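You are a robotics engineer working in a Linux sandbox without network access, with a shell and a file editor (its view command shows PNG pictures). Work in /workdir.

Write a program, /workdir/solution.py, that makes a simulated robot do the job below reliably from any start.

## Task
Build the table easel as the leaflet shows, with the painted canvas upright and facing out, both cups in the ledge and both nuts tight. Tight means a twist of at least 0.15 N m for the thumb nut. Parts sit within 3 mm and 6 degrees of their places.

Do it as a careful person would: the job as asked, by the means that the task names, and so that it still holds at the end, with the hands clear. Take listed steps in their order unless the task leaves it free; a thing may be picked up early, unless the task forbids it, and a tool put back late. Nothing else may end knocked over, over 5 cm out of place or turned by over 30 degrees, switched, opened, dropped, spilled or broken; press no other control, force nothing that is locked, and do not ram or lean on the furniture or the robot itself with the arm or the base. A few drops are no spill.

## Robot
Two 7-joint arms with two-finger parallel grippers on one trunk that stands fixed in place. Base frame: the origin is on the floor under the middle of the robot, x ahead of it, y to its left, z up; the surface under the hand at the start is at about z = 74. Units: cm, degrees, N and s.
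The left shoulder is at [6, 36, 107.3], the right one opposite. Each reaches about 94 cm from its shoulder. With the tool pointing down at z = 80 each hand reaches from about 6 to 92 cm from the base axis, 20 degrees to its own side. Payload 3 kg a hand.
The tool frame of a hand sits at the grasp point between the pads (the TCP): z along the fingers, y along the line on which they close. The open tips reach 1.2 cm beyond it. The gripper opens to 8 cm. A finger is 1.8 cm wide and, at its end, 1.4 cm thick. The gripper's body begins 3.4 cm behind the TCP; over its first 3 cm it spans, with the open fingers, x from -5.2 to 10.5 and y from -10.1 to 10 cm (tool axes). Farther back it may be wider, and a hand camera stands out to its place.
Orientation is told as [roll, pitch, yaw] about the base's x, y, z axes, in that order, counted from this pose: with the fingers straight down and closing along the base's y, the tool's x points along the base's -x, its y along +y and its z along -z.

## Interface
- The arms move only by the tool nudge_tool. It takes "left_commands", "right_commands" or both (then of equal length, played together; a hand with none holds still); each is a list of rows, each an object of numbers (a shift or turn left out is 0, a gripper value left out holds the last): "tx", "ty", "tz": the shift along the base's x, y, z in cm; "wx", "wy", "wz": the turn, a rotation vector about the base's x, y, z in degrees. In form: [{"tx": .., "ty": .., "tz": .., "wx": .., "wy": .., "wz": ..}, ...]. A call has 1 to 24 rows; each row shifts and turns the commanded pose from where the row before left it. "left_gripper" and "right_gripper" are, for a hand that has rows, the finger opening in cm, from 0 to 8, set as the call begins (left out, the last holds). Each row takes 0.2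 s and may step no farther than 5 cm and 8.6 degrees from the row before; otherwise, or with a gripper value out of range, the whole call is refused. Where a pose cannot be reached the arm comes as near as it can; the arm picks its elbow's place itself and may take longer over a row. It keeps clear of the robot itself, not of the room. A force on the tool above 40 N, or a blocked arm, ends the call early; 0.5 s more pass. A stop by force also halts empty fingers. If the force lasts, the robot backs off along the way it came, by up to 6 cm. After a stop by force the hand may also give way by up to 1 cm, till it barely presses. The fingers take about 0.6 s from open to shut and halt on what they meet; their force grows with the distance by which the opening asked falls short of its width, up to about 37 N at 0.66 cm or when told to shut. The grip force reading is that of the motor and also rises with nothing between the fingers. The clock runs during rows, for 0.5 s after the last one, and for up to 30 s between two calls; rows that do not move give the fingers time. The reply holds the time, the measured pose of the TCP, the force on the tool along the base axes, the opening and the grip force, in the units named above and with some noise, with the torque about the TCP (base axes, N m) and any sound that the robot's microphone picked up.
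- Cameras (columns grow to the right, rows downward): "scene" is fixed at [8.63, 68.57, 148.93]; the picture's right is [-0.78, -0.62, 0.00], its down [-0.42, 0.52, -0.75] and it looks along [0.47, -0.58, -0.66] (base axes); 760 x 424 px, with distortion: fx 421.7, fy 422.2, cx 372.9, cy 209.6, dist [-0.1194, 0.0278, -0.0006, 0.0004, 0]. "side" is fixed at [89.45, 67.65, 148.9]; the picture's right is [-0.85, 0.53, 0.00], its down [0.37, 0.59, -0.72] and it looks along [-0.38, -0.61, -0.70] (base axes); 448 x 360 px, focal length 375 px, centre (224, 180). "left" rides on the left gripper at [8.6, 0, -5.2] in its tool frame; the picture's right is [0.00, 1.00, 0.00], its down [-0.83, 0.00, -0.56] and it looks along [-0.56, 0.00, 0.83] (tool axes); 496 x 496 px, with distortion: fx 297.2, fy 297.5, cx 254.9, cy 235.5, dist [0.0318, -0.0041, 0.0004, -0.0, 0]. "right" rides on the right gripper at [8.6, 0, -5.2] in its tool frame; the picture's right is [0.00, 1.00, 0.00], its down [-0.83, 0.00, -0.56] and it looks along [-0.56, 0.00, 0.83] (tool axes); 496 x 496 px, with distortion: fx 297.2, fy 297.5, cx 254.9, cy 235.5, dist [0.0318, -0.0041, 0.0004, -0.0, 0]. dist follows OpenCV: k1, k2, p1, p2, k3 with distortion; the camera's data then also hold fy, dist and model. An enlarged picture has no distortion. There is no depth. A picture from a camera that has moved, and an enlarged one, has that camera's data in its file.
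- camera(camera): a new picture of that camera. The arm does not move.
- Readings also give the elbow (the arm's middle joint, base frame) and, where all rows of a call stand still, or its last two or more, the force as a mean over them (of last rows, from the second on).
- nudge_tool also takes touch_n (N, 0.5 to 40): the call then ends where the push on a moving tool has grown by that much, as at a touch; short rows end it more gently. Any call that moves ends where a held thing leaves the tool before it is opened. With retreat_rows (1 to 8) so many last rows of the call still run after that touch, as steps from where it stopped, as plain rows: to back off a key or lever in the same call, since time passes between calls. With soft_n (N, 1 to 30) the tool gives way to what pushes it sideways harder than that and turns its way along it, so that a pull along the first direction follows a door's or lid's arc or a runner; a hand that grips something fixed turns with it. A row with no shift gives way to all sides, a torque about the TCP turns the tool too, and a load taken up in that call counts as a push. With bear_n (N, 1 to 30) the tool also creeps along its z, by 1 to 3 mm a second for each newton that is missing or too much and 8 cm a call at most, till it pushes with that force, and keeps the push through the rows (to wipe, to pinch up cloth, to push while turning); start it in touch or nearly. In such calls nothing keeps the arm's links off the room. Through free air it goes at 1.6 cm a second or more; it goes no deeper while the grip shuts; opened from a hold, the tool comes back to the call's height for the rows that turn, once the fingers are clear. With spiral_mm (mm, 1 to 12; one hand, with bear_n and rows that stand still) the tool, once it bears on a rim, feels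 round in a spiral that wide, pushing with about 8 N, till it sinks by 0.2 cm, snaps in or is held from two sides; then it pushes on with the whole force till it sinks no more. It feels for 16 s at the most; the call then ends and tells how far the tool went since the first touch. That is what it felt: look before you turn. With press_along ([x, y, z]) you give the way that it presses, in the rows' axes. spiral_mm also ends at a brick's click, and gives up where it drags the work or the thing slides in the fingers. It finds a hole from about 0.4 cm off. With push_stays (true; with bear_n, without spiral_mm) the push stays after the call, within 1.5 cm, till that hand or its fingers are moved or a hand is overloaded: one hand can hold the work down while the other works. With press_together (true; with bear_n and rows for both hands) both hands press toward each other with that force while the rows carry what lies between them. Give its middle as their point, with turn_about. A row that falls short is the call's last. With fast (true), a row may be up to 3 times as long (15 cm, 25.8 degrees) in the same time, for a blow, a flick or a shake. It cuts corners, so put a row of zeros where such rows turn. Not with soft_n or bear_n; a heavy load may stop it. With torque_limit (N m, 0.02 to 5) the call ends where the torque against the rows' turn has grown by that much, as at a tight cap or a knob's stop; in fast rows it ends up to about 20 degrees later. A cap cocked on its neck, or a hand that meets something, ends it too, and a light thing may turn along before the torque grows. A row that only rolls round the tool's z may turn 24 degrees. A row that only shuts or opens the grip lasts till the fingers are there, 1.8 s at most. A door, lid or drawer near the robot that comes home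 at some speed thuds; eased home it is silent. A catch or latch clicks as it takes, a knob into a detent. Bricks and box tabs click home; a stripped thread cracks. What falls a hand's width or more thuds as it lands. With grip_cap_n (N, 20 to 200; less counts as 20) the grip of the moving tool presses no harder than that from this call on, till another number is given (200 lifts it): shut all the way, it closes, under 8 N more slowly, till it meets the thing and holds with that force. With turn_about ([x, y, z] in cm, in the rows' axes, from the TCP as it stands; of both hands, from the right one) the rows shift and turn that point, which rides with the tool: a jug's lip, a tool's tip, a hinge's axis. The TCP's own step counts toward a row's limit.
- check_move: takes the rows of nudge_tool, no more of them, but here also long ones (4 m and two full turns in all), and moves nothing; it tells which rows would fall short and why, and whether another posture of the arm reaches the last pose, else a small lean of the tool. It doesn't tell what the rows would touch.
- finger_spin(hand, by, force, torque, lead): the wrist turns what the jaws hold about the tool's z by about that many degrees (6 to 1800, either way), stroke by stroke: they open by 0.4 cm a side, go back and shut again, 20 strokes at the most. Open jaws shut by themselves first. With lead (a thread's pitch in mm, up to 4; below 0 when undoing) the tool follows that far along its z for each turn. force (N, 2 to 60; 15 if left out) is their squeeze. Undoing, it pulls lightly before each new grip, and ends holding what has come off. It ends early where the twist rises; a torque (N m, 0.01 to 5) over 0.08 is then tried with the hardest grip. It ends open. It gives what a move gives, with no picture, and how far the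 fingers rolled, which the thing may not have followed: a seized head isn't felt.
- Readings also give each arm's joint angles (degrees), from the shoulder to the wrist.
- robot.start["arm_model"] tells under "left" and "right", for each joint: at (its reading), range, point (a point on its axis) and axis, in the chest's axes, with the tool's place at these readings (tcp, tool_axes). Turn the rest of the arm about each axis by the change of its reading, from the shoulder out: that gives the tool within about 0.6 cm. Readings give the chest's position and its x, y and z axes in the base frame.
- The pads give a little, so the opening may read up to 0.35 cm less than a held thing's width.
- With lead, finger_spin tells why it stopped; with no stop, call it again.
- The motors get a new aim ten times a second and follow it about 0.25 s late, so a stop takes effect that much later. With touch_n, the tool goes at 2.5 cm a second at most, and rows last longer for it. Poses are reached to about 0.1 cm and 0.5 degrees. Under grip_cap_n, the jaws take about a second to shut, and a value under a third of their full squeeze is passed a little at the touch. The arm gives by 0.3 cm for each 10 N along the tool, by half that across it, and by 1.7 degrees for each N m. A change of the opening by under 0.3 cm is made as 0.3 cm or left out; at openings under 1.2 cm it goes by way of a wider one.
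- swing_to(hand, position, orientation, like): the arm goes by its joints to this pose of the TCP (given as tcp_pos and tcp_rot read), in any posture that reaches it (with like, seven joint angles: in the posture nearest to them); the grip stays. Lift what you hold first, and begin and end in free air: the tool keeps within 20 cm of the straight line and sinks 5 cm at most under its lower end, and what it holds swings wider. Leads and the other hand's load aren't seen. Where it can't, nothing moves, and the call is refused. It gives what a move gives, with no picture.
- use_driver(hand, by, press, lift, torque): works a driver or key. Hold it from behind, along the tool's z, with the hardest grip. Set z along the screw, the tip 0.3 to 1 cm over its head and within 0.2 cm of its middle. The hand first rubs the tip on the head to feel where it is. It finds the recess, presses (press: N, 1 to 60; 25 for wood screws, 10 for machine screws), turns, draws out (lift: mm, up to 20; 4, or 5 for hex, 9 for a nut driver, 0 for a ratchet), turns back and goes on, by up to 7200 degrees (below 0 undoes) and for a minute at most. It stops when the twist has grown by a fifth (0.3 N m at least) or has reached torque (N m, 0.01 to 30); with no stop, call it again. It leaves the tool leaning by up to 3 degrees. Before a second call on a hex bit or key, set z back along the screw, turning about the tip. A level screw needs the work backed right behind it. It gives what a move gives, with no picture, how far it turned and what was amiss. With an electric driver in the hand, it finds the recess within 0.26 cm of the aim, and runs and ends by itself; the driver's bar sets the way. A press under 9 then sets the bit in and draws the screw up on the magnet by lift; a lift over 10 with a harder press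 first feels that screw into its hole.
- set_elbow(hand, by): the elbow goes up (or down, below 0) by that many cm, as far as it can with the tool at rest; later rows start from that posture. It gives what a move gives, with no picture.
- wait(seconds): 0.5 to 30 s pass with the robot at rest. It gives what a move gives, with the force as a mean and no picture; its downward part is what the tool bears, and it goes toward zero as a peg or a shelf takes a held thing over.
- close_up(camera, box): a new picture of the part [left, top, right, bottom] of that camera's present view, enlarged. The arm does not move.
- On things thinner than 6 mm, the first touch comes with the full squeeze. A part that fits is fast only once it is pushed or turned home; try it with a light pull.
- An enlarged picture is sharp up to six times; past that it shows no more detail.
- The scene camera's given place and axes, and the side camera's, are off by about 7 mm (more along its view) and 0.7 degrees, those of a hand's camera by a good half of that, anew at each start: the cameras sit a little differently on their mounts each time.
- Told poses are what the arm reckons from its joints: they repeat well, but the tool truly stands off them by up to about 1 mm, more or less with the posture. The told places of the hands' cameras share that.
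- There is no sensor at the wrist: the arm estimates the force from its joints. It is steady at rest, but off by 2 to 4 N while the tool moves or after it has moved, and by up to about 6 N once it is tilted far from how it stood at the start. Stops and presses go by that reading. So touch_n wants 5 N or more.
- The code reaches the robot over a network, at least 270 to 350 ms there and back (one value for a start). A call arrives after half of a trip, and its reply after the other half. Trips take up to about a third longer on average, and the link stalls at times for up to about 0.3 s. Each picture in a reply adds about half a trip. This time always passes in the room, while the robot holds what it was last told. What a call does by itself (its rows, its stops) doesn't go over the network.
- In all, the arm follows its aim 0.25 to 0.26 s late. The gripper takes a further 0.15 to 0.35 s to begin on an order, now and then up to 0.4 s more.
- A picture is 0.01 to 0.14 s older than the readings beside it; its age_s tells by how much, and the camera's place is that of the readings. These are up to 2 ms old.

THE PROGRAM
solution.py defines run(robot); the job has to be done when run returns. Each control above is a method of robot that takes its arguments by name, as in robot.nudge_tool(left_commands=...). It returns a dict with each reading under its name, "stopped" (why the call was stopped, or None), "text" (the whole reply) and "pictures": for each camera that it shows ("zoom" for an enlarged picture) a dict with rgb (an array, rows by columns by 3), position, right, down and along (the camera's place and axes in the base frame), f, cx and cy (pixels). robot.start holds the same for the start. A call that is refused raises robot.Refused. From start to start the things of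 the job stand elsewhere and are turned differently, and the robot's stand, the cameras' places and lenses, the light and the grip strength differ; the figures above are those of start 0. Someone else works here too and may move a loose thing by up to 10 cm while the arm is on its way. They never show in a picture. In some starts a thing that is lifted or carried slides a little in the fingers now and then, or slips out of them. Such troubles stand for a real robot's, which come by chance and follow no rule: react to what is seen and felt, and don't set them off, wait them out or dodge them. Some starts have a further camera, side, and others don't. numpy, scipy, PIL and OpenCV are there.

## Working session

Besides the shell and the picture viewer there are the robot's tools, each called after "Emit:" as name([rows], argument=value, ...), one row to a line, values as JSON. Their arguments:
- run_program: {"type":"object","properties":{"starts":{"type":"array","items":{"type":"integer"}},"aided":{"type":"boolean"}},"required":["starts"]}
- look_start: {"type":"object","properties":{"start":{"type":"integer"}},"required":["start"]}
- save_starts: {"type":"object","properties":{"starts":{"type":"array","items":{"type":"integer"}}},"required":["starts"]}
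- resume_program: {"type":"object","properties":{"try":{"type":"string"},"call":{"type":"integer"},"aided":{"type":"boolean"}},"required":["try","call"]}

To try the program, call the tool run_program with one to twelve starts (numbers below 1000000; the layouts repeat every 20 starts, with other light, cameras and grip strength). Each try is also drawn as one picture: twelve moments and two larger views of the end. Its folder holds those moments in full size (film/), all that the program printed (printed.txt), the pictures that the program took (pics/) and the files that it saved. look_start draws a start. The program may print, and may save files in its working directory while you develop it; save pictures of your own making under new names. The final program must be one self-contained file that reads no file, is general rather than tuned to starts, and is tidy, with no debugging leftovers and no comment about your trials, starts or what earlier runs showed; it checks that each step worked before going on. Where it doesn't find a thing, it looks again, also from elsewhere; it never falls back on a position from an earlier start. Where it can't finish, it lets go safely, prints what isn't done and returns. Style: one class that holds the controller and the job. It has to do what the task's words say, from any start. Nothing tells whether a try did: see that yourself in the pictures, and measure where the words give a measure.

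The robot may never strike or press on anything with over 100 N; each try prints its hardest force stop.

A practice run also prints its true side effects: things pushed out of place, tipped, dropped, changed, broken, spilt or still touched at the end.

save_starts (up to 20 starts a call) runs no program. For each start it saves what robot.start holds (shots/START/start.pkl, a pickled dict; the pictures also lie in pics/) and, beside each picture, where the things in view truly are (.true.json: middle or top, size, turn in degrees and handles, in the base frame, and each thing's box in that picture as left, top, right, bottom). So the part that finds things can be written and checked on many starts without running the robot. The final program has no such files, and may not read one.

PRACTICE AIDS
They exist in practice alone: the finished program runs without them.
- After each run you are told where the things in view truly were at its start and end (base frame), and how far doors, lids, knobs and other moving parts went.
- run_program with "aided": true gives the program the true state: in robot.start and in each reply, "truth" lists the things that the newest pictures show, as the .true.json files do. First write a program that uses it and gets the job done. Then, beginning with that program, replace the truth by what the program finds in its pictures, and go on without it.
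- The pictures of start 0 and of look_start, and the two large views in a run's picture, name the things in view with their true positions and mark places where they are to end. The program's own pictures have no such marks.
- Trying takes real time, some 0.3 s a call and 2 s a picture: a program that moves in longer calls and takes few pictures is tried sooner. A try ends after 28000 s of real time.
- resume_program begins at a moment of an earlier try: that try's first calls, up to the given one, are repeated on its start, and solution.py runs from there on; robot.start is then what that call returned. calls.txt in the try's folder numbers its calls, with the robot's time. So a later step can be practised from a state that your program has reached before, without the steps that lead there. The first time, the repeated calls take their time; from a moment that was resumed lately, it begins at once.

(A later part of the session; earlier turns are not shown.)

```bash
cd /workdir; cat src/d_find.py src/d_search.py
```

```text
    # ------------------------------------------------------------ finding the parts

    def survey(self, shift=(0, 0, 0)):
        """Pictures of the whole table from above."""
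        views = []
        for hand in HANDS:
            if not self.held(hand):
                self.park(OTHER[hand])
                for spot in SURVEY_SPOTS[hand]:
                    camera = pose(turn=18 * Y) @ TOOL_DOWN @ self.mount[hand]
                    tool = placed_at(camera, np.add(spot, shift)) @ inverse(self.mount[hand])
                    while self.strain(hand, [tool]) > 0.3 and tool[0, 3] > 50:
                        tool = shifted(tool, -2 * X)
                    self.travel(hand, tool, grip=8)
                    views.append(self.snap(hand))
        return views

    def masked(self, view, layer):
        """A layer of the view with NaN where something known stands."""
        covered = np.zeros(layer.shape, np.uint8)
        for body in self.blockers(view):
            local = apply(inverse(self.camera(view)), body.corners)
            if local[:, 2].min() > 1:
                outline = cv2.convexHull(self.project(view.lens, local).astype(np.int32))
                cv2.fillConvexPoly(covered, outline, 1)
        return np.float32(np.where(cv2.dilate(covered, np.ones((7, 7))), np.nan, layer))

    def look_up(self, view, layer, grid):
        """A layer's values where the view shows a grid of points; NaN outside the picture."""
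        pixels = self.project(view.lens, apply(inverse(self.camera(view)), grid))
        return cv2.remap(np.float32(layer), np.float32(pixels), None, cv2.INTER_LINEAR,
                         borderValue=np.nan)

    def plans(self, views, layer, height):
        """Each view's layer laid on the table's grid at a height; NaN where it is hidden."""
        return np.array([self.look_up(view, self.masked(view, layer(view)), CELLS + height * Z)
                         for view in views])

    @staticmethod
    def merged(plans, unseen=0.2):
        count = np.isfinite(plans).sum(0)
        return np.where(count, np.nansum(plans, 0) / np.maximum(count, 1), unseen).astype(np.float32)

    @staticmethod
    def stencil(solids, frame, border):
        """Weights that add up a plan inside these solids' outline and subtract it just outside."""
        outlines = [apply(frame, body.corners)[:, 1::-1] / CELL for body in solids]
        half = int(max(np.abs(outline).max() for outline in outlines) + border / CELL + 3)
        inside = np.zeros((2 * half + 1,) * 2, np.uint8)
        for outline in outlines:
            fine = np.rint((outline + half) * 16).astype(np.int32)
            cv2.fillConvexPoly(inside, cv2.convexHull(fine), 1, shift=4)
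        distance = cv2.distanceTransform(1 - inside, cv2.DIST_L2, 3) * CELL
        ring = (distance > 0.2) & (distance < border)
        return (inside / inside.sum() - ring / ring.sum()).astype(np.float32)

    @staticmethod
    def peaks(score, count, gap):
        """The places and values of a plan's highest hills."""
        tops = np.argwhere((score == cv2.dilate(score, np.ones((int(gap / CELL) | 1,) * 2)))
                           & (score > score.max() / 10))
        tops = tops[np.argsort(-score[tuple(tops.T)])[:count]]
        return [(CELLS[i, j], score[i, j]) for i, j in tops]

    @staticmethod
    def resting(model, up, yaw, spot=(0, 0, 0)):
        """The part's pose with this axis up, its middle over the spot and its foot at it."""
        frame = pose(turn=yaw * Z) @ pose(turn=180 * X if up[2] < -0.9 else swing(up, Z))
        middle, foot = apply(frame, model.middle), apply(frame, model.corners)[:, 2].min()
        return shifted(frame, np.subtract(spot, [*middle[:2], foot]))

    def matches(self, model, up, plan, allowed, border=1.0, yaws=None, count=4):
        """The best places for the part's outline in a plan, each with its score."""
        if yaws is None:
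            yaws = np.linspace(0, 360, 2 * int(12 + 2 * model.size), endpoint=False)
        found = []
        for yaw in yaws:
            kernel = self.stencil(model.solids, self.resting(model, up, yaw), border)
            score = cv2.filter2D(plan, -1, kernel, borderType=cv2.BORDER_REPLICATE) * allowed
            found += [(value, yaw, spot) for spot, value in self.peaks(score, count, 3)]
        chosen = []
        for value, yaw, spot in sorted(found, key=lambda match: -match[0]):
            if len(chosen) < count and value > 0.3 and not any(
                    length(spot - s) < 2 and abs((yaw - y + 180) % 360 - 180) < 25 + 400 * (
                        len(model.turns) > 4) for _, y, s in chosen):
                chosen.append((value, yaw, spot))
        return chosen

    def nearest_views(self, views, point, count=3):
        def offside(view):
            pixel = self.project(view.lens, apply(inverse(self.camera(view)), point))
            return length(pixel - np.array(view.warm.shape[::-1]) * [0.5, 0.4])
        return sorted(views, key=offside)[:count]

    def fit_guess(self, kind, place, views):
        """Fits a part from a guessed place; it lies level unless it leans on something."""
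        model = SHAPES[kind]
        views = self.nearest_views(views, apply(place, model.middle))
        level = self.fit(new_thing(kind, place), views, [0.4, 0.4, 0.04, 0.1, 0.1, 3])
        if level.support > 0.8:
            return level
        leaning = self.fit(new_thing(kind, place), views, [0.4, 0.4, 0.4, 4, 4, 3])
        sunk = any(corner[2] < self.surface_under(corner) - 0.4
                   for corner in apply(leaning.place, model.corners))
        return leaning if leaning.found > 1.2 * level.found and not sunk else level

    def find_furniture(self, views):
        """Finds the table's green top, the parts board on it and the leaflet behind that."""
        green = self.merged(self.plans(views, lambda view: view.green, TABLE_TOP), 0)
        patches = ndimage.label(ndimage.binary_opening(green > 0.6, iterations=3))[0]
        large = (np.bincount(patches.ravel()) * CELL ** 2 > 100)[patches] & (patches > 0)
        if not large.any():
            raise RuntimeError("the table is not in view")
        found = self.matches(SHAPES["board"], Z, 1 - green, self.hull_of(large), 3, range(-120, -59))
        if not found:
            raise RuntimeError("the parts board is not in view")
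        _, yaw, spot = found[0]
        self.board = self.add_thing("board", pose(spot + TABLE_TOP * Z, yaw * Z))
        self.locate(self.board, self.nearest_views(views, self.board.place[:3, 3], 6),
                    [0.7, 0.7, 0.02, 0.01, 0.01, 0.7], needed=0)
        self.table = self.hull_of(large | self.near_board(5))
        white = self.merged(self.plans(views, self.whiteness, TABLE_TOP), 0)
        foot = Record(solids=[prism(rectangle(0, 0, 42, 6), 0, 1)], middle=np.zeros(3), turns=[0],
                      corners=np.zeros((1, 3)))
        found = self.matches(foot, Z, 1 - green + white, self.table, 3, range(-120, -59, 2))
        for _, yaw, spot in found:
            if apply(inverse(self.board.place), spot)[1] > 18:
                self.add_thing("leaflet", pose(spot + TABLE_TOP * Z, yaw * Z) @ pose(-3 * Y))
                break

    @staticmethod
    def hull_of(cells):
        outline = cv2.convexHull(np.argwhere(cells)[:, ::-1].astype(np.int32))
        return cv2.fillConvexPoly(np.zeros(GRID_SIZE, np.uint8), outline, 1)

    @staticmethod
    def whiteness(view):
        return ((view.brightness > 160) | (view.warmth > 0.08)) & ~view.warm & ~view.green

    def find_cloths(self, views):
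        """Adds the bulky things that lie on the table beside the board."""
        green = self.merged(self.plans(views, lambda view: view.green, TABLE_TOP), 1)
        covered = np.uint8((green < 0.3) & ~self.near_board(1)) * self.table
        disc = cv2.getStructuringElement(cv2.MORPH_ELLIPSE, (int(8 / CELL),) * 2)
        patches, count = ndimage.label(cv2.morphologyEx(covered, cv2.MORPH_OPEN, disc))
        for number in range(1, count + 1):
            outline = cv2.boxPoints(cv2.minAreaRect(np.float32(CELLS[patches == number, :2])))
            self.add_thing("cloth", pose(TABLE_TOP * Z), shape([prism(outline, 0, 4.5, (0, 1))]))

    def near_board(self, margin):
        """The cells of the table's grid that lie within a margin round the board."""
        local = np.abs(apply(inverse(self.board.place), CELLS))
        return (local[..., 0] < 41 + margin) & (local[..., 1] < 15 + margin)

    def missing(self, kind):
        return SHAPES[kind].count - sum(thing.kind == kind for thing in self.things)

    def spot_parts(self, kind, views):
        """Adds the parts of this kind that the survey shows and that aren't known yet."""
        model, guesses, count = SHAPES[kind], [], 3 + 2 * self.missing(kind)
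        allowed, yaws = cv2.dilate(self.table, np.ones((9, 9))), [0] if kind == "nut" else None
        for up in model.rests if len(self.calibrated) == 2 else model.rests[:1]:
            top = TABLE_TOP + BOARD_THICKNESS + np.ptp(model.corners @ up)
            if kind == "canvas":
                plan = self.merged(self.plans(views, self.whiteness, top)) ** 2
                allowed, yaws = self.near_board(10), range(0, 180, 3)
            else:
                plan = self.merged(self.plans(views, lambda view: view.warm, top - 0.3))
            for value, yaw, spot in self.matches(model, up, plan, allowed, yaws=yaws, count=count):
                guesses.append((value, self.resting(model, up, yaw,
                                                    spot + self.surface_under(spot) * Z)))
        fits = []
        for value, place in sorted(guesses, key=lambda guess: -guess[0])[:count + 2]:
            fit = self.fit_guess(kind, place, views)
            fits.append((value * self.merit(fit), fit))
        for _, fit in sorted(fits, key=lambda rated: -rated[0]):
            if self.missing(kind) and fit.support > 0.45 and self.is_vacant(model, fit.place):
                self.add_thing(kind, fit.place)

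    def is_vacant(self, model, place):
        """Whether the part could be at this place without lying inside another one or the table."""
        core = apply(place, (model.corners + 2 * model.middle) / 3)
        return self.clearance(core, self.obstacles([self.board])) > -0.1

    def glints(self, views):
        """Places where something small and grey, such as a steel cup, stands out on the table."""
        def corners(view):
            strength = cv2.cornerMinEigenVal(view.brightness / np.median(view.brightness), 5)
            return np.sqrt(strength.clip(0)) * (1 - cv2.dilate(np.uint8(view.warm), np.ones((9, 9))))

        plans = self.plans(views, corners, TABLE_TOP + 2.7)
        seen = np.isfinite(plans)
        blurred = np.array([cv2.GaussianBlur(plan, (0, 0), 1 / CELL) for plan in np.nan_to_num(plans)])
        score = np.exp(self.merged(np.where(seen, np.log(blurred + 1e-3), np.nan), -7))
        score -= cv2.medianBlur(cv2.resize(score, None, fx=0.2, fy=0.2), 5).repeat(5, 0).repeat(5, 1) * 2
        spots = self.peaks(score * cv2.dilate(self.table, np.ones((13, 13))), 8, 5)
        return [spot + self.surface_under(spot) * Z for spot, _ in spots]

    def spot_cups(self, views):
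        """Takes a close look at each glint, till both cups are known."""
        for spot in self.glints(views):
            room = self.clearance(np.array([spot + 1.6 * Z]), self.obstacles([self.board]), 0)
            if self.missing("cup") and room > 0.5:
                with contextlib.suppress(RuntimeError):
                    self.examine_glint(spot)

    def best_cup(self, spot, view):
        """The fit of a cup that stands, lies or leans on the board's edge near this spot."""
        levels = list({self.surface_under(spot + (x, y, 0)) for x, y in circle(0, 0, 3, 8)})
        guesses, lean = [(Z, 0)] * 10 + [(X, yaw) for yaw in range(0, 180, 8)], 0.5
        if len(levels) > 1:
            guesses, lean = guesses + [(unit(3 * Z + X), yaw) for yaw in range(0, 360, 15)], 10
        foot = np.array([*spot[:2], np.mean(levels)])
        places = [self.resting(SHAPES["cup"], up, yaw, foot + pose(turn=137 * k * Z)[:3, 0])
                  for k, (up, yaw) in enumerate(guesses)]
        for slack, keep in ((0.9, 5), (0.4, 2), (0.2, 1)):
            fits = [self.fit(new_thing("cup", place), [view],
                             [slack, slack, 0.1 + lean / 30, lean, lean, 8]) for place in places]
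            fits.sort(key=lambda fit: -fit.support * min(1, fit.found / 30)
                      - 0.3 * self.is_steel(fit.place, view))
            places = [fit.place for fit in fits[:keep]]
        return fits[0]

    def examine_glint(self, spot):
        """Adds a cup if there is one at this spot; a slanting look tells which end is open."""
        hand, model = self.nearest_hand(spot), SHAPES["cup"]
        around = apply(pose(spot), prism(rectangle(0, 0, 5, 5), 0, 3.6).corners)
        self.park(OTHER[hand])
        views = [self.look_at(hand, around, 22)]
        fit = self.best_cup(spot, views[0])
        if fit.support < 0.3 or not self.is_steel(fit.place, views[0]):
            return
        axis = fit.place[:3, 2] * np.sign(fit.place[0, 2])
        yaw = np.degrees(np.arctan2(axis[1], axis[0])) * (abs(axis[2]) < 0.7)
        for turn in (0, 180, 60):
            views.append(self.look_at(hand, around, 22, yaw + turn, -15))
            fit = self.fit(new_thing("cup", fit.place), views, [0.3, 0.3, 0.4, 3, 3, 3])
            sight = unit(self.camera(views[-1])[:3, 3] - apply(fit.place, model.middle))
            place = fit.place if sight @ fit.place[:3, 2] > 0 else fit.place @ CUP_FLIP
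            if fit.support < 0.4 or not self.is_vacant(model, place):
                return
            if sight @ place[:3, 2] > 0.35:
                place = place if self.is_mouth(place, views[-1]) else place @ CUP_FLIP
                self.add_thing("cup", frame_of(place[:3, 3], place[:3, 2], Z + X / 1000))
                return

    def is_steel(self, place, view):
        """Whether the view is grey with bright spots where the cup would be; it mirrors the table."""
        middle = apply(inverse(self.camera(view)) @ place, SHAPES["cup"].middle)
        disc = [middle + (x, y, 0) for radius in (0.3, 0.6, 0.9, 1.2) for x, y in circle(0, 0, radius)]
        pixels = self.project(view.lens, np.array(disc)).T[::-1]
        coloured, brightness = (ndimage.map_coordinates(np.float32(layer), pixels, order=1)
                                for layer in (view.green / 5 + view.warm, view.brightness))
        bright, dark = np.percentile(brightness, (95, 15))
        return coloured.mean() < 0.11 and bright > 1.25 * dark

    def is_mouth(self, place, view):
        """Whether the cup's upper end has a thin, bright rim; its bottom is an even mirror."""
        rings = [[(x, y, 3.4) for x, y in circle(0, 0, r)] for r in np.linspace(1.25, 1.55, 7)]
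        pixels = self.project(view.lens, apply(inverse(self.camera(view)) @ place, rings))
        values = np.log(ndimage.map_coordinates(view.brightness, pixels.T[::-1], order=1) + 5)
        return np.median((values[:, 2:] - values[:, :-2]).max(1)) > 0.2

    # ------------------------------------------------------------ searching for a dropped part

    def views_round(self, points, distance):
        """Slanting pictures of these points from all sides."""
        views = []
        for hand in HANDS:
            self.park(OTHER[hand])
            for yaw in (30, 90, 150):
                with contextlib.suppress(RuntimeError):
                    views.append(self.look_at(hand, points, distance, -SIDE[hand] * yaw, -4))
        return views

    def unexplained(self, kind, view):
        """A layer: 1 at this kind's colour, -2 at other colours, 0 where something known is."""
        coloured = np.uint8(self.whiteness(view) if kind == "canvas" else view.warm)
        coloured = cv2.morphologyEx(coloured, cv2.MORPH_CLOSE, np.ones((7, 7)))
        return np.nan_to_num(self.masked(view, 3.0 * coloured - 2))

    def lumps(self, kind, views, frame, *ranges):
        """The largest unknown bodies of this kind's colour that rest on something, as points."""
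        grid = apply(frame, np.moveaxis(np.mgrid[ranges], 0, 3))
        flat = grid.reshape(-1, grid.shape[2], 3)
        layers = np.nan_to_num([self.look_up(view, self.unexplained(kind, view), flat) for view in views])
        votes = ((layers > 0).sum(0) * (layers >= 0).all(0)).reshape(grid.shape[:3])
        labels, _ = ndimage.label(votes > 1)
        weights = np.bincount(labels.ravel(), (votes.ravel() - 1).clip(0) ** 2)
        lumps = [grid[(labels == label) & (votes > 1)] for label in np.argsort(-weights)[:8]]
        return [lump for lump in lumps if len(lump) > 20 and self.clearance(lump, self.obstacles()) < 1][:3]

    def outline_poses(self, kind, views, lump):
        """Poses in which the part's outline best covers what is unexplained in the views."""
        model, random = SHAPES[kind], self.random
        faces = model.solids[0].faces - model.middle
        normals = np.cross(faces[:, 1] - faces[:, 0], faces[:, 2] - faces[:, 0])
        pick = random.choice(len(faces), 250, p=length(normals) / length(normals).sum())
        points = (random.dirichlet((1, 1, 1), 250)[..., None] * faces[pick]).sum(1)
        layers = [cv2.GaussianBlur(self.unexplained(kind, view), (0, 0), 2) for view in views]
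        middles, turns = random.choice(lump, 1200), Rotation.random(1200, random).as_matrix()
        scores = np.full(1200, -np.inf)
        for width in np.geomspace(1, 0.05, 70):
            moved = middles + random.normal(0, 1.5 * width, middles.shape)
            turned = Rotation.from_rotvec(random.normal(0, width / 3, middles.shape)).as_matrix() @ turns
            cloud, values = points @ turned.transpose(0, 2, 1) + moved[:, None], 0
            for view, layer in zip(views, layers):
                facing = np.abs(unit(view.told[:3, 3] - lump.mean(0)) @ turned @ unit(normals[pick]).T)
                values += (np.nan_to_num(self.look_up(view, layer, cloud)) * facing).mean(1)
            better = values > scores
            middles[better], turns[better], scores[better] = moved[better], turned[better], values[better]
        return [frame_of(middles[k], turns[k, :, 2], turns[k, :, 0]) @ pose(-model.middle)
                for k in np.argsort(-scores) if scores[k] > scores.max() / 2]

    def identify(self, kind, views, lump):
        """Adds a part of this kind if one, in any pose, fits the lump."""
        model, places = SHAPES[kind], []
        for place in self.outline_poses(kind, views, lump):
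            twins = [place @ pose(turn=turn * Z) for turn in model.turns]
            place = max(twins, key=lambda twin: max(twin[2, :3] @ up for up in model.rests))
            if len(places) < 70 and all(length(shift) + length(turn) / 15 > 1.7 for shift, turn in (
                    difference(place @ pose(model.middle), other @ pose(model.middle)) for other in places)):
                places.append(place)
        for slack, keep in ((0.4, 6), (0.2, 2), (0.1, 1)):
            fits = [self.fit(new_thing(kind, place), views, [slack] * 3 + [15 * slack] * 3)
                    for place in places]
            fits = sorted(fits, key=self.merit, reverse=True)[:keep]
            places = [fit.place for fit in fits]
        if fits and fits[0].support > 0.45 and self.is_vacant(model, places[0]):
            self.add_thing(kind, places[0])

    def search(self, survey):
        """Searches the easel, then the table, for missing parts that may lie anyhow."""
        for kind, on_easel in itertools.product(KINDS[2:-1], (True, False)):
            if not self.missing(kind):
                continue
            if on_easel:
                views = self.views_round(apply(self.base.place, WORK_SPACE.corners), 36)
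                lumps = self.lumps(kind, views, self.base.place, *np.s_[-18:18:0.4, -16:16:0.4, 0:28:0.4])
            else:
                lumps = self.lumps(kind, survey, self.board.place, *np.s_[-48:48:0.5, -24:20:0.5, 0:6:0.5])
            for lump in lumps:
                if self.missing(kind):
                    self.identify(kind, self.views_round(lump, 28), lump)
```

```bash
cd /workdir; cat src/e_plan.py src/g_job.py src/h_build.py
```

```text
    # ------------------------------------------------------------ planning

    def effort(self, hand, tool, opening, bodies, rise=0):
        """The cost of bringing the open hand to this pose, from behind and from above."""
        points = self.hand_points(opening)
        swept = np.concatenate([apply(tool, points - back * Z) for back in (0, 2, 5, BACK_OFF)]
                               + [apply(tool, points) + up * Z for up in np.arange(2, rise + 4, 2)])
        room = self.clearance(swept, [body for body in bodies if body.owner is not self.board], 0)
        ground = self.clearance(swept, [body for body in bodies if body.owner is self.board])
        if room < 0.1 or ground < -0.2:
            return np.inf
        tools = [tool, tool @ pose(-BACK_OFF * Z)] + [shifted(tool, (rise + 4) * Z)] * (rise > 0)
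        return 0.4 / room + self.strain(hand, tools, bodies)

    def ways_to_take(self, thing, holds):
        """Each hand and hold that can take the thing, with its cost, cheapest first."""
        bodies, ways = self.obstacles([thing]), []
        for hand, hold in itertools.product(HANDS, holds):
            tool = self.where(thing) @ hold.frame
            for play in (1.6, 0.9) if tool[2, 2] < -0.5 else ():
                cost = self.effort(hand, tool, hold.width + play, bodies) + (1.6 - play)
                failures = sum(h == hand and frame is hold.frame for h, frame in self.holds_failed)
                ways.append(Record(thing=thing, hand=hand, cost=cost + hold.dislike + failures,
                                   hold=Record(**{**vars(hold), "play": play})))
                if cost < 1.5:
                    break
        return sorted((way for way in ways if way.cost < np.inf), key=lambda way: way.cost)

    def odd_hold(self, model):
        """A hold at any slant near one of the usual ones, and maybe a little askew."""
        hold, random = self.random.choice(model.lifts + model.grasps), self.random
        skew = random.normal(0, 12, 3) * (1, 0, 1)
        slide = random.uniform(-0.25, 0.25) * np.ptp(model.corners, axis=0)
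        slide *= np.abs(hold.frame[:3, 1]) < 0.01
        frame = (shifted(hold.frame, slide) @ pose(0.6 * Z, random.uniform(0, 360) * Y)
                 @ pose(turn=skew) @ pose(-0.6 * Z, 180 * random.integers(2) * Z))
        return Record(frame=frame, across=hold.across, width=hold.width, dislike=length(skew) / 8)

    def odd_way(self, thing):
        """A way to take a part that lies awkwardly, or None."""
        own, bodies, ways = self.bodies(thing.shape.solids, thing.place), self.obstacles([self.board]), []
        for _ in range(20000):
            hold = self.odd_hold(thing.shape)
            tool = thing.place @ hold.frame
            pads = apply(tool, [[(0, s * (hold.width / 2 - 0.3), 0.6)] for s in (-1, 1)])
            if (tool[2, 2] < -0.5 and all(self.clearance(pad, own) < -0.12 for pad in pads)
                    and self.clearance(apply(tool, self.hand_points(hold.width + 0.9)), bodies) > 0.1):
                ways += self.ways_to_take(thing, [hold])
                if len(ways) > 25:
                    break
        return min(ways, key=lambda way: way.cost, default=None)

    def way_to_seat(self, thing, hand, hold, seat, known):
        """The cost of seating the part with this hold, and the turn of the seat that suits it."""
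        bodies, options = self.obstacles([thing]), []
        for turn in thing.shape.turns:
            goal = seat @ pose(turn=turn * Z)
            key = (hand, *np.rint(10.1 * goal @ hold.frame).astype(int).flat)
            if key not in known:
                known[key] = self.effort(hand, self.base.place @ goal @ hold.frame,
                                         hold.width + 1, bodies, thing.shape.lead)
            options.append((known[key], goal))
        return min(options, key=lambda option: option[0])

    def direct_way(self, things, seat, known):
        """The cheapest way for one hand to take one of these parts to the seat, or None."""
        best = None
        for way in (way for thing in things for way in self.ways_to_take(thing, thing.shape.grasps)):
            limit = best.cost if best else 6
            if way.cost < limit:
                cost, way.seat = self.way_to_seat(way.thing, way.hand, way.hold, seat, known)
                way.cost += cost
                best = way if way.cost < limit else best
        return best

    def handover_way(self, things, seat, known):
        """The cheapest way for one hand to lift a part and the other to seat it, or None."""
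        things, options = [thing for thing in things if thing.kind in HANDED_OVER], []
        for way in (way for thing in things for way in self.ways_to_take(thing, thing.shape.lifts)):
            giver = self.bodies(gripper_solids(way.hold.width + 1), way.hold.frame)
            for hold in way.thing.shape.grasps:
                points = apply(hold.frame, self.hand_points(hold.width + hold.play))
                room = self.clearance(points, giver, -np.inf)
                if room > 0.15 and hold.frame[:3, 2] @ way.hold.frame[:3, 2] < 0.7:
                    cost, goal = self.way_to_seat(way.thing, OTHER[way.hand], hold, seat, known)
                    options.append((way.cost + cost + 0.3 / room, way, hold, goal))
        for cost, way, hold, goal in sorted(options, key=lambda option: option[0])[:6]:
            way.meeting = self.meeting_place(way, hold) if cost < np.inf else None
            if way.meeting is not None:
                way.second_hold, way.seat = hold, goal
                return way
        return None

    def meeting_place(self, way, hold):
        """A pose of the part in the air at which the second hand can take it over, or None."""
        first, second = way.hold.frame[:3, 2], hold.frame[:3, 2]
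        across = first - second + 0.05 * (hold.frame[:3, 3] - way.hold.frame[:3, 3])
        to_part = inverse(frame_of(way.thing.shape.middle, -first - second, across))
        upright = frame_of((0, 0, 0), Z, -SIDE[way.hand] * Y)
        bodies, best = self.obstacles([way.thing]), (2.5, None)
        x = np.clip(self.board.place[0, 3], 50, 56)
        options = itertools.product((96, 102, 108), (-4, 6), (0, -30, 30, -60, 60), (0, -25, 25))
        for dislike, (z, y, yaw, lean) in sorted(
                ((o[0] - 96) / 40 + abs(o[2]) / 300 + abs(o[3]) / 200, o) for o in options):
            place = pose((x, y, z), yaw * Z) @ pose(turn=lean * Y) @ upright @ to_part
            room = self.clearance(apply(place, self.part_points[way.thing.kind]), bodies, enough=4)
            cost = dislike if room >= 4 else np.inf
            for hand, grip in ((way.hand, way.hold), (OTHER[way.hand], hold)):
                if cost < best[0] - 0.3:
                    cost += self.effort(hand, place @ grip.frame, grip.width + 2, bodies)
                else:
                    cost = np.inf
            best = min(best, (cost, place), key=lambda option: option[0])
        return best[1]

    def free_places(self, thing, near, turns=(0,), up=None, tight=False):
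        """Places on the board, clear of the other things, nearest to a point first.

        Unless they may be tight, they leave room to work round the easel.
        """
        bodies = self.obstacles([thing, self.board])
        bodies += self.bodies([FOOTPRINT if tight else WORK_SPACE], self.site())
        now = self.where(thing)
        if up is None:
            up = self.rests_of(thing)[0]
        level = pose(turn=swing(now[:3, :3] @ up, Z)) @ now
        yaw = heading(level @ inverse(self.resting(thing.shape, up, 0)))
        options = []
        for x, y, turn in itertools.product(range(-38, 39, 2), range(-12, 13, 2), turns):
            spot = apply(self.board.place, (x, y, BOARD_THICKNESS))
            place = self.resting(thing.shape, up, yaw + turn, spot)
            on_board = np.abs(apply(inverse(self.board.place) @ place, thing.shape.corners))
            if (on_board[:, :2] < (40, 14)).all():
                room = self.clearance(apply(place, self.part_points[thing.kind]), bodies, 0, 5)
                if room > (0.8 if tight else 2):
                    options.append((length(spot - near) - 6 * room + abs(turn) / 30, turn, place))
        chosen = []
        for _, turn, place in sorted(options, key=lambda option: option[0]):
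            if all(turn != t or length(place[:3, 3] - p[:3, 3]) > 5 for t, p in chosen):
                chosen.append((turn, place))
                yield place

    def rests_of(self, thing):
        """The part's axes that can point up, the one that now does so first."""
        return sorted(thing.shape.rests, key=lambda axis: -self.where(thing)[2, :3] @ axis)

    def ways_to_carry(self, thing, places):
        """For each of these places that one hand can move the thing to, the cheapest way."""
        bodies = self.obstacles([thing])
        takes = self.ways_to_take(thing, thing.shape.lifts + thing.shape.grasps)
        twins = [pose(turn=turn * Z) for turn in thing.shape.turns]
        for place in places if takes else ():
            best, tried = Record(cost=6), 0
            for way in takes:
                twin = min(twins, key=lambda twin: (place @ twin @ way.hold.frame)[2, 2].round(1))
                tool = place @ twin @ way.hold.frame
                if way.cost + 0.5 < best.cost and tool[2, 2] < -0.5 and tried < 12:
                    cost, tried = self.effort(way.hand, tool, way.hold.width + 1.2, bodies), tried + 1
                    if cost < 2 and way.cost + cost < best.cost:
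                        best = Record(**{**vars(way), "cost": way.cost + cost}, place=place, twin=twin)
            if best.cost < 6:
                yield best

    def way_to_carry(self, thing, places):
        return next(self.ways_to_carry(thing, places), None)

    def staging_ways(self, thing, seat, up):
        """Ways to set the part down, with this axis up, between where it lies and its seat."""
        round_foot = abs(up[2]) == 1 and len(thing.shape.turns) > 4
        near = (thing.place[:3, 3] + apply(self.base.place, seat[:3, 3] * [3, 0, 0])) / 2
        places = self.free_places(thing, near, range(-135, 181, 180 if round_foot else 45), up)
        return self.ways_to_carry(thing, list(itertools.islice(places, 60)))

    def staging_way(self, things, seat, known):
        """A way to move one of these parts to where there is a cheap way on to the seat."""
        best = (np.inf, None)
        for rest, plan in itertools.product(range(len(things[0].shape.rests)),
                                            (self.direct_way, self.handover_way)):
            for thing in things:
                lying = thing.place
                for way in self.staging_ways(thing, seat, self.rests_of(thing)[rest]):
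                    thing.place = way.place
                    onward = way.cost + 1 < best[0] and plan([thing], seat, known)
                    thing.place = lying
                    if onward and way.cost + onward.cost < best[0]:
                        best = (way.cost + onward.cost, way)
                    if best[0] < 2.5:
                        break
            if best[1]:
                break
        return best[1]

    def freeing_way(self, things):
        """A way to give one of these parts a handier rest, or an open place that both hands reach."""
        middle = self.base.place[:3, 3] - 30 * Y
        for thing in things:
            for up in thing.shape.rests:
                turned, away = thing.place[2, :3] @ up < 0.7, length(thing.place[:3, 3] - middle)
                places = (place for place in self.free_places(thing, middle, range(-135, 181, 45), up)
                          if turned or length(place[:3, 3] - middle) < away - 4)
                way = self.way_to_carry(thing, itertools.islice(places, 60))
                if way:
                    return way
                if not turned:
                    break
        return None

    def clearing_way(self, things):
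        """A way to move a part from beside these ones or, if they lie free, from beside the easel."""
        bodies = [body for thing in things for body in self.bodies(thing.shape.solids, thing.place)]
        if any(self.ways_to_take(thing, thing.shape.lifts + thing.shape.grasps) for thing in things):
            bodies = self.bodies([WORK_SPACE], self.base.place)

        def gap(thing, place):
            return self.clearance(apply(place, self.part_points[thing.kind]), bodies, 0, 7)

        others = [other for kind in KINDS[2:] if kind != things[0].kind for other in self.loose(kind)]
        for other in sorted(others, key=lambda other: gap(other, other.place)):
            way = gap(other, other.place) < 5 and self.way_to_carry(other, (
                place for place in self.free_places(other, other.place[:3, 3])
                if gap(other, place) > gap(other, other.place) + 1.9))
            if way:
                return way
        return None

    # ------------------------------------------------------------ the job

    def take_stock(self, views, kinds):
        """Brings the list of loose things up to date from a survey."""
        afresh = not self.board
        if afresh:
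            self.find_furniture(views)
        for thing in [thing for kind in kinds for thing in self.loose(kind)]:
            nearest = self.nearest_views(views, apply(thing.place, thing.shape.middle))
            fit = self.fit(thing, nearest, [0.1, 0.1, 0.05, 0.5, 0.5, 1], search=False)
            if fit.support < (0.25 if thing.kind == "cup" else 0.55) and fit.expected > 8:
                self.forget(thing)
        for kind in kinds:
            if self.missing(kind) and kind != "cup":
                self.spot_parts(kind, views)
        if self.missing("base") and not afresh:
            self.things.append(self.base)
        self.base = next(iter(self.loose("base")), None)
        if afresh:
            self.find_cloths(views)
        for kind in ("canvas", "base"):
            if self.missing(kind):
                raise RuntimeError(f"the {kind} was not found")
        if self.loose("canvas") and not self.loose("holder"):
            self.add_thing("holder", self.loose("canvas")[0].place)
        if "cup" in kinds:
            self.spot_cups(views)

    def look_round(self, shift):
        """Surveys the table; the first time, the cameras are measured as well."""
        views = self.survey(shift)
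        if len(self.calibrated) < 2:
            self.take_stock(views, ("canvas", "base", "rail"))
            for hand in HANDS:
                if hand not in self.calibrated:
                    self.calibrate(hand)
            self.things, self.board = [], None
        self.take_stock(views, KINDS)
        return views

    def find_parts(self):
        """Looks for the parts from up to three sides; any still hidden may show later."""
        for shift in SURVEY_SHIFTS[:3]:
            if any(self.missing(kind) for kind in KINDS):
                self.look_round(shift)

    def site(self):
        """The base's place for the build: on the board, between the parts, facing the robot."""
        board = self.board.place
        back = np.clip(52 - board[0, 3], -4.5, 4.5)
        return board @ pose((-3, back, BOARD_THICKNESS))

    def loose_in(self, space, frame, kinds):
        zone = self.bodies([space], frame)
        return [thing for kind in kinds for thing in self.loose(kind)
                if self.clearance(apply(thing.place, self.part_points[kind]), zone, 0) < 1]

    def clear(self, space, frame, kinds):
        """Moves the loose parts of these kinds that lie in a space to free places."""
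        for thing in self.loose_in(space, frame, kinds):
            way = self.way_to_carry(thing, self.free_places(thing, thing.place[:3, 3]))
            if way:
                self.carry(way)
            else:
                self.salvage(thing)

    def position_base(self):
        """Clears the site and puts the base on it."""
        self.clear(WORK_SPACE, self.site(), ("cup", "nut"))
        self.clear(FOOTPRINT, self.site(), KINDS[2:])
        shift, turn = difference(self.base.place, self.site())
        if length(shift) > 1.5 or length(turn) > 4 or abs(shift[2]) > 0.2:
            way = self.way_to_carry(self.base, [self.site()])
            if not way:
                raise RuntimeError("no hand can move the base")
            self.carry(way)
        hand = self.nearest_hand(self.base.place[:3, 3])
        self.park(OTHER[hand])
        view = self.look_at(hand, self.corners_of(self.base), 32)
        self.locate(self.base, [view], [0.3, 0.3, 0.05, 0.1, 0.1, 2])

    def seated(self, seat):
        return next((thing for thing in self.things if thing.seat is seat), None)

    def do_step(self, kind, seat):
        """Fits one part. Till the rail holds the canvas, a knock may have thrown that off."""
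        if kind == "rail" and not self.seated(seat):
            self.do_step("canvas", dict(STEPS)["canvas"])
        self.clear(FOOTPRINT, self.base.place, [other for other in KINDS[2:] if other != kind])
        thing = self.seated(seat) or self.mount_part(kind, seat)
        if kind == "nut":
            self.tighten(thing)
        self.inspect(thing)

    def free_hands(self):
        """Puts down whatever the hands hold, and takes them out of the way."""
        for hand in sorted(HANDS, key=lambda hand: bool(self.held(hand))):
            thing = self.held(hand)
            if thing and self.opening(hand) < thing.width - 0.6:
                self.forget(thing)
            if self.held(hand):
                self.lay_down(hand)
            elif self.clearance(apply(self.tool(hand), self.hand_points(self.opening(hand))),
                                self.obstacles(hands=[OTHER[hand]])) < 1.5:
                self.let_go(hand)
            self.park(hand)

    def persist(self, step, *arguments):
        """Does a step; after trouble, looks over the table and tries again. Tells if it worked."""
        self.holds_used = []
        for shift in [None, *SURVEY_SHIFTS[::-1]]:
            self.holds_failed = list(self.holds_used)
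            try:
                if shift:
                    self.free_hands()
                    self.search(self.look_round(shift))
                step(*arguments)
                return True
            except Exception as trouble:
                print(f"Trouble: {trouble}.")
        return False

    def build(self):
        """Does the leaflet's steps in their order, and ends with the hands empty and clear."""
        jobs = [("find the parts", self.find_parts), ("put the base in place", self.position_base)]
        jobs += [(f"fit the {kind}", self.do_step, kind, seat) for kind, seat in STEPS]
        while jobs and self.persist(*jobs[0][1:]):
            jobs.pop(0)
        if not self.persist(self.free_hands):
            jobs.append(("take the hands clear",))
        print("Not done: " + ", ".join(job[0] for job in jobs) if jobs else "The easel is built.")


def run(robot):
    EaselBuilder(robot).build()
```

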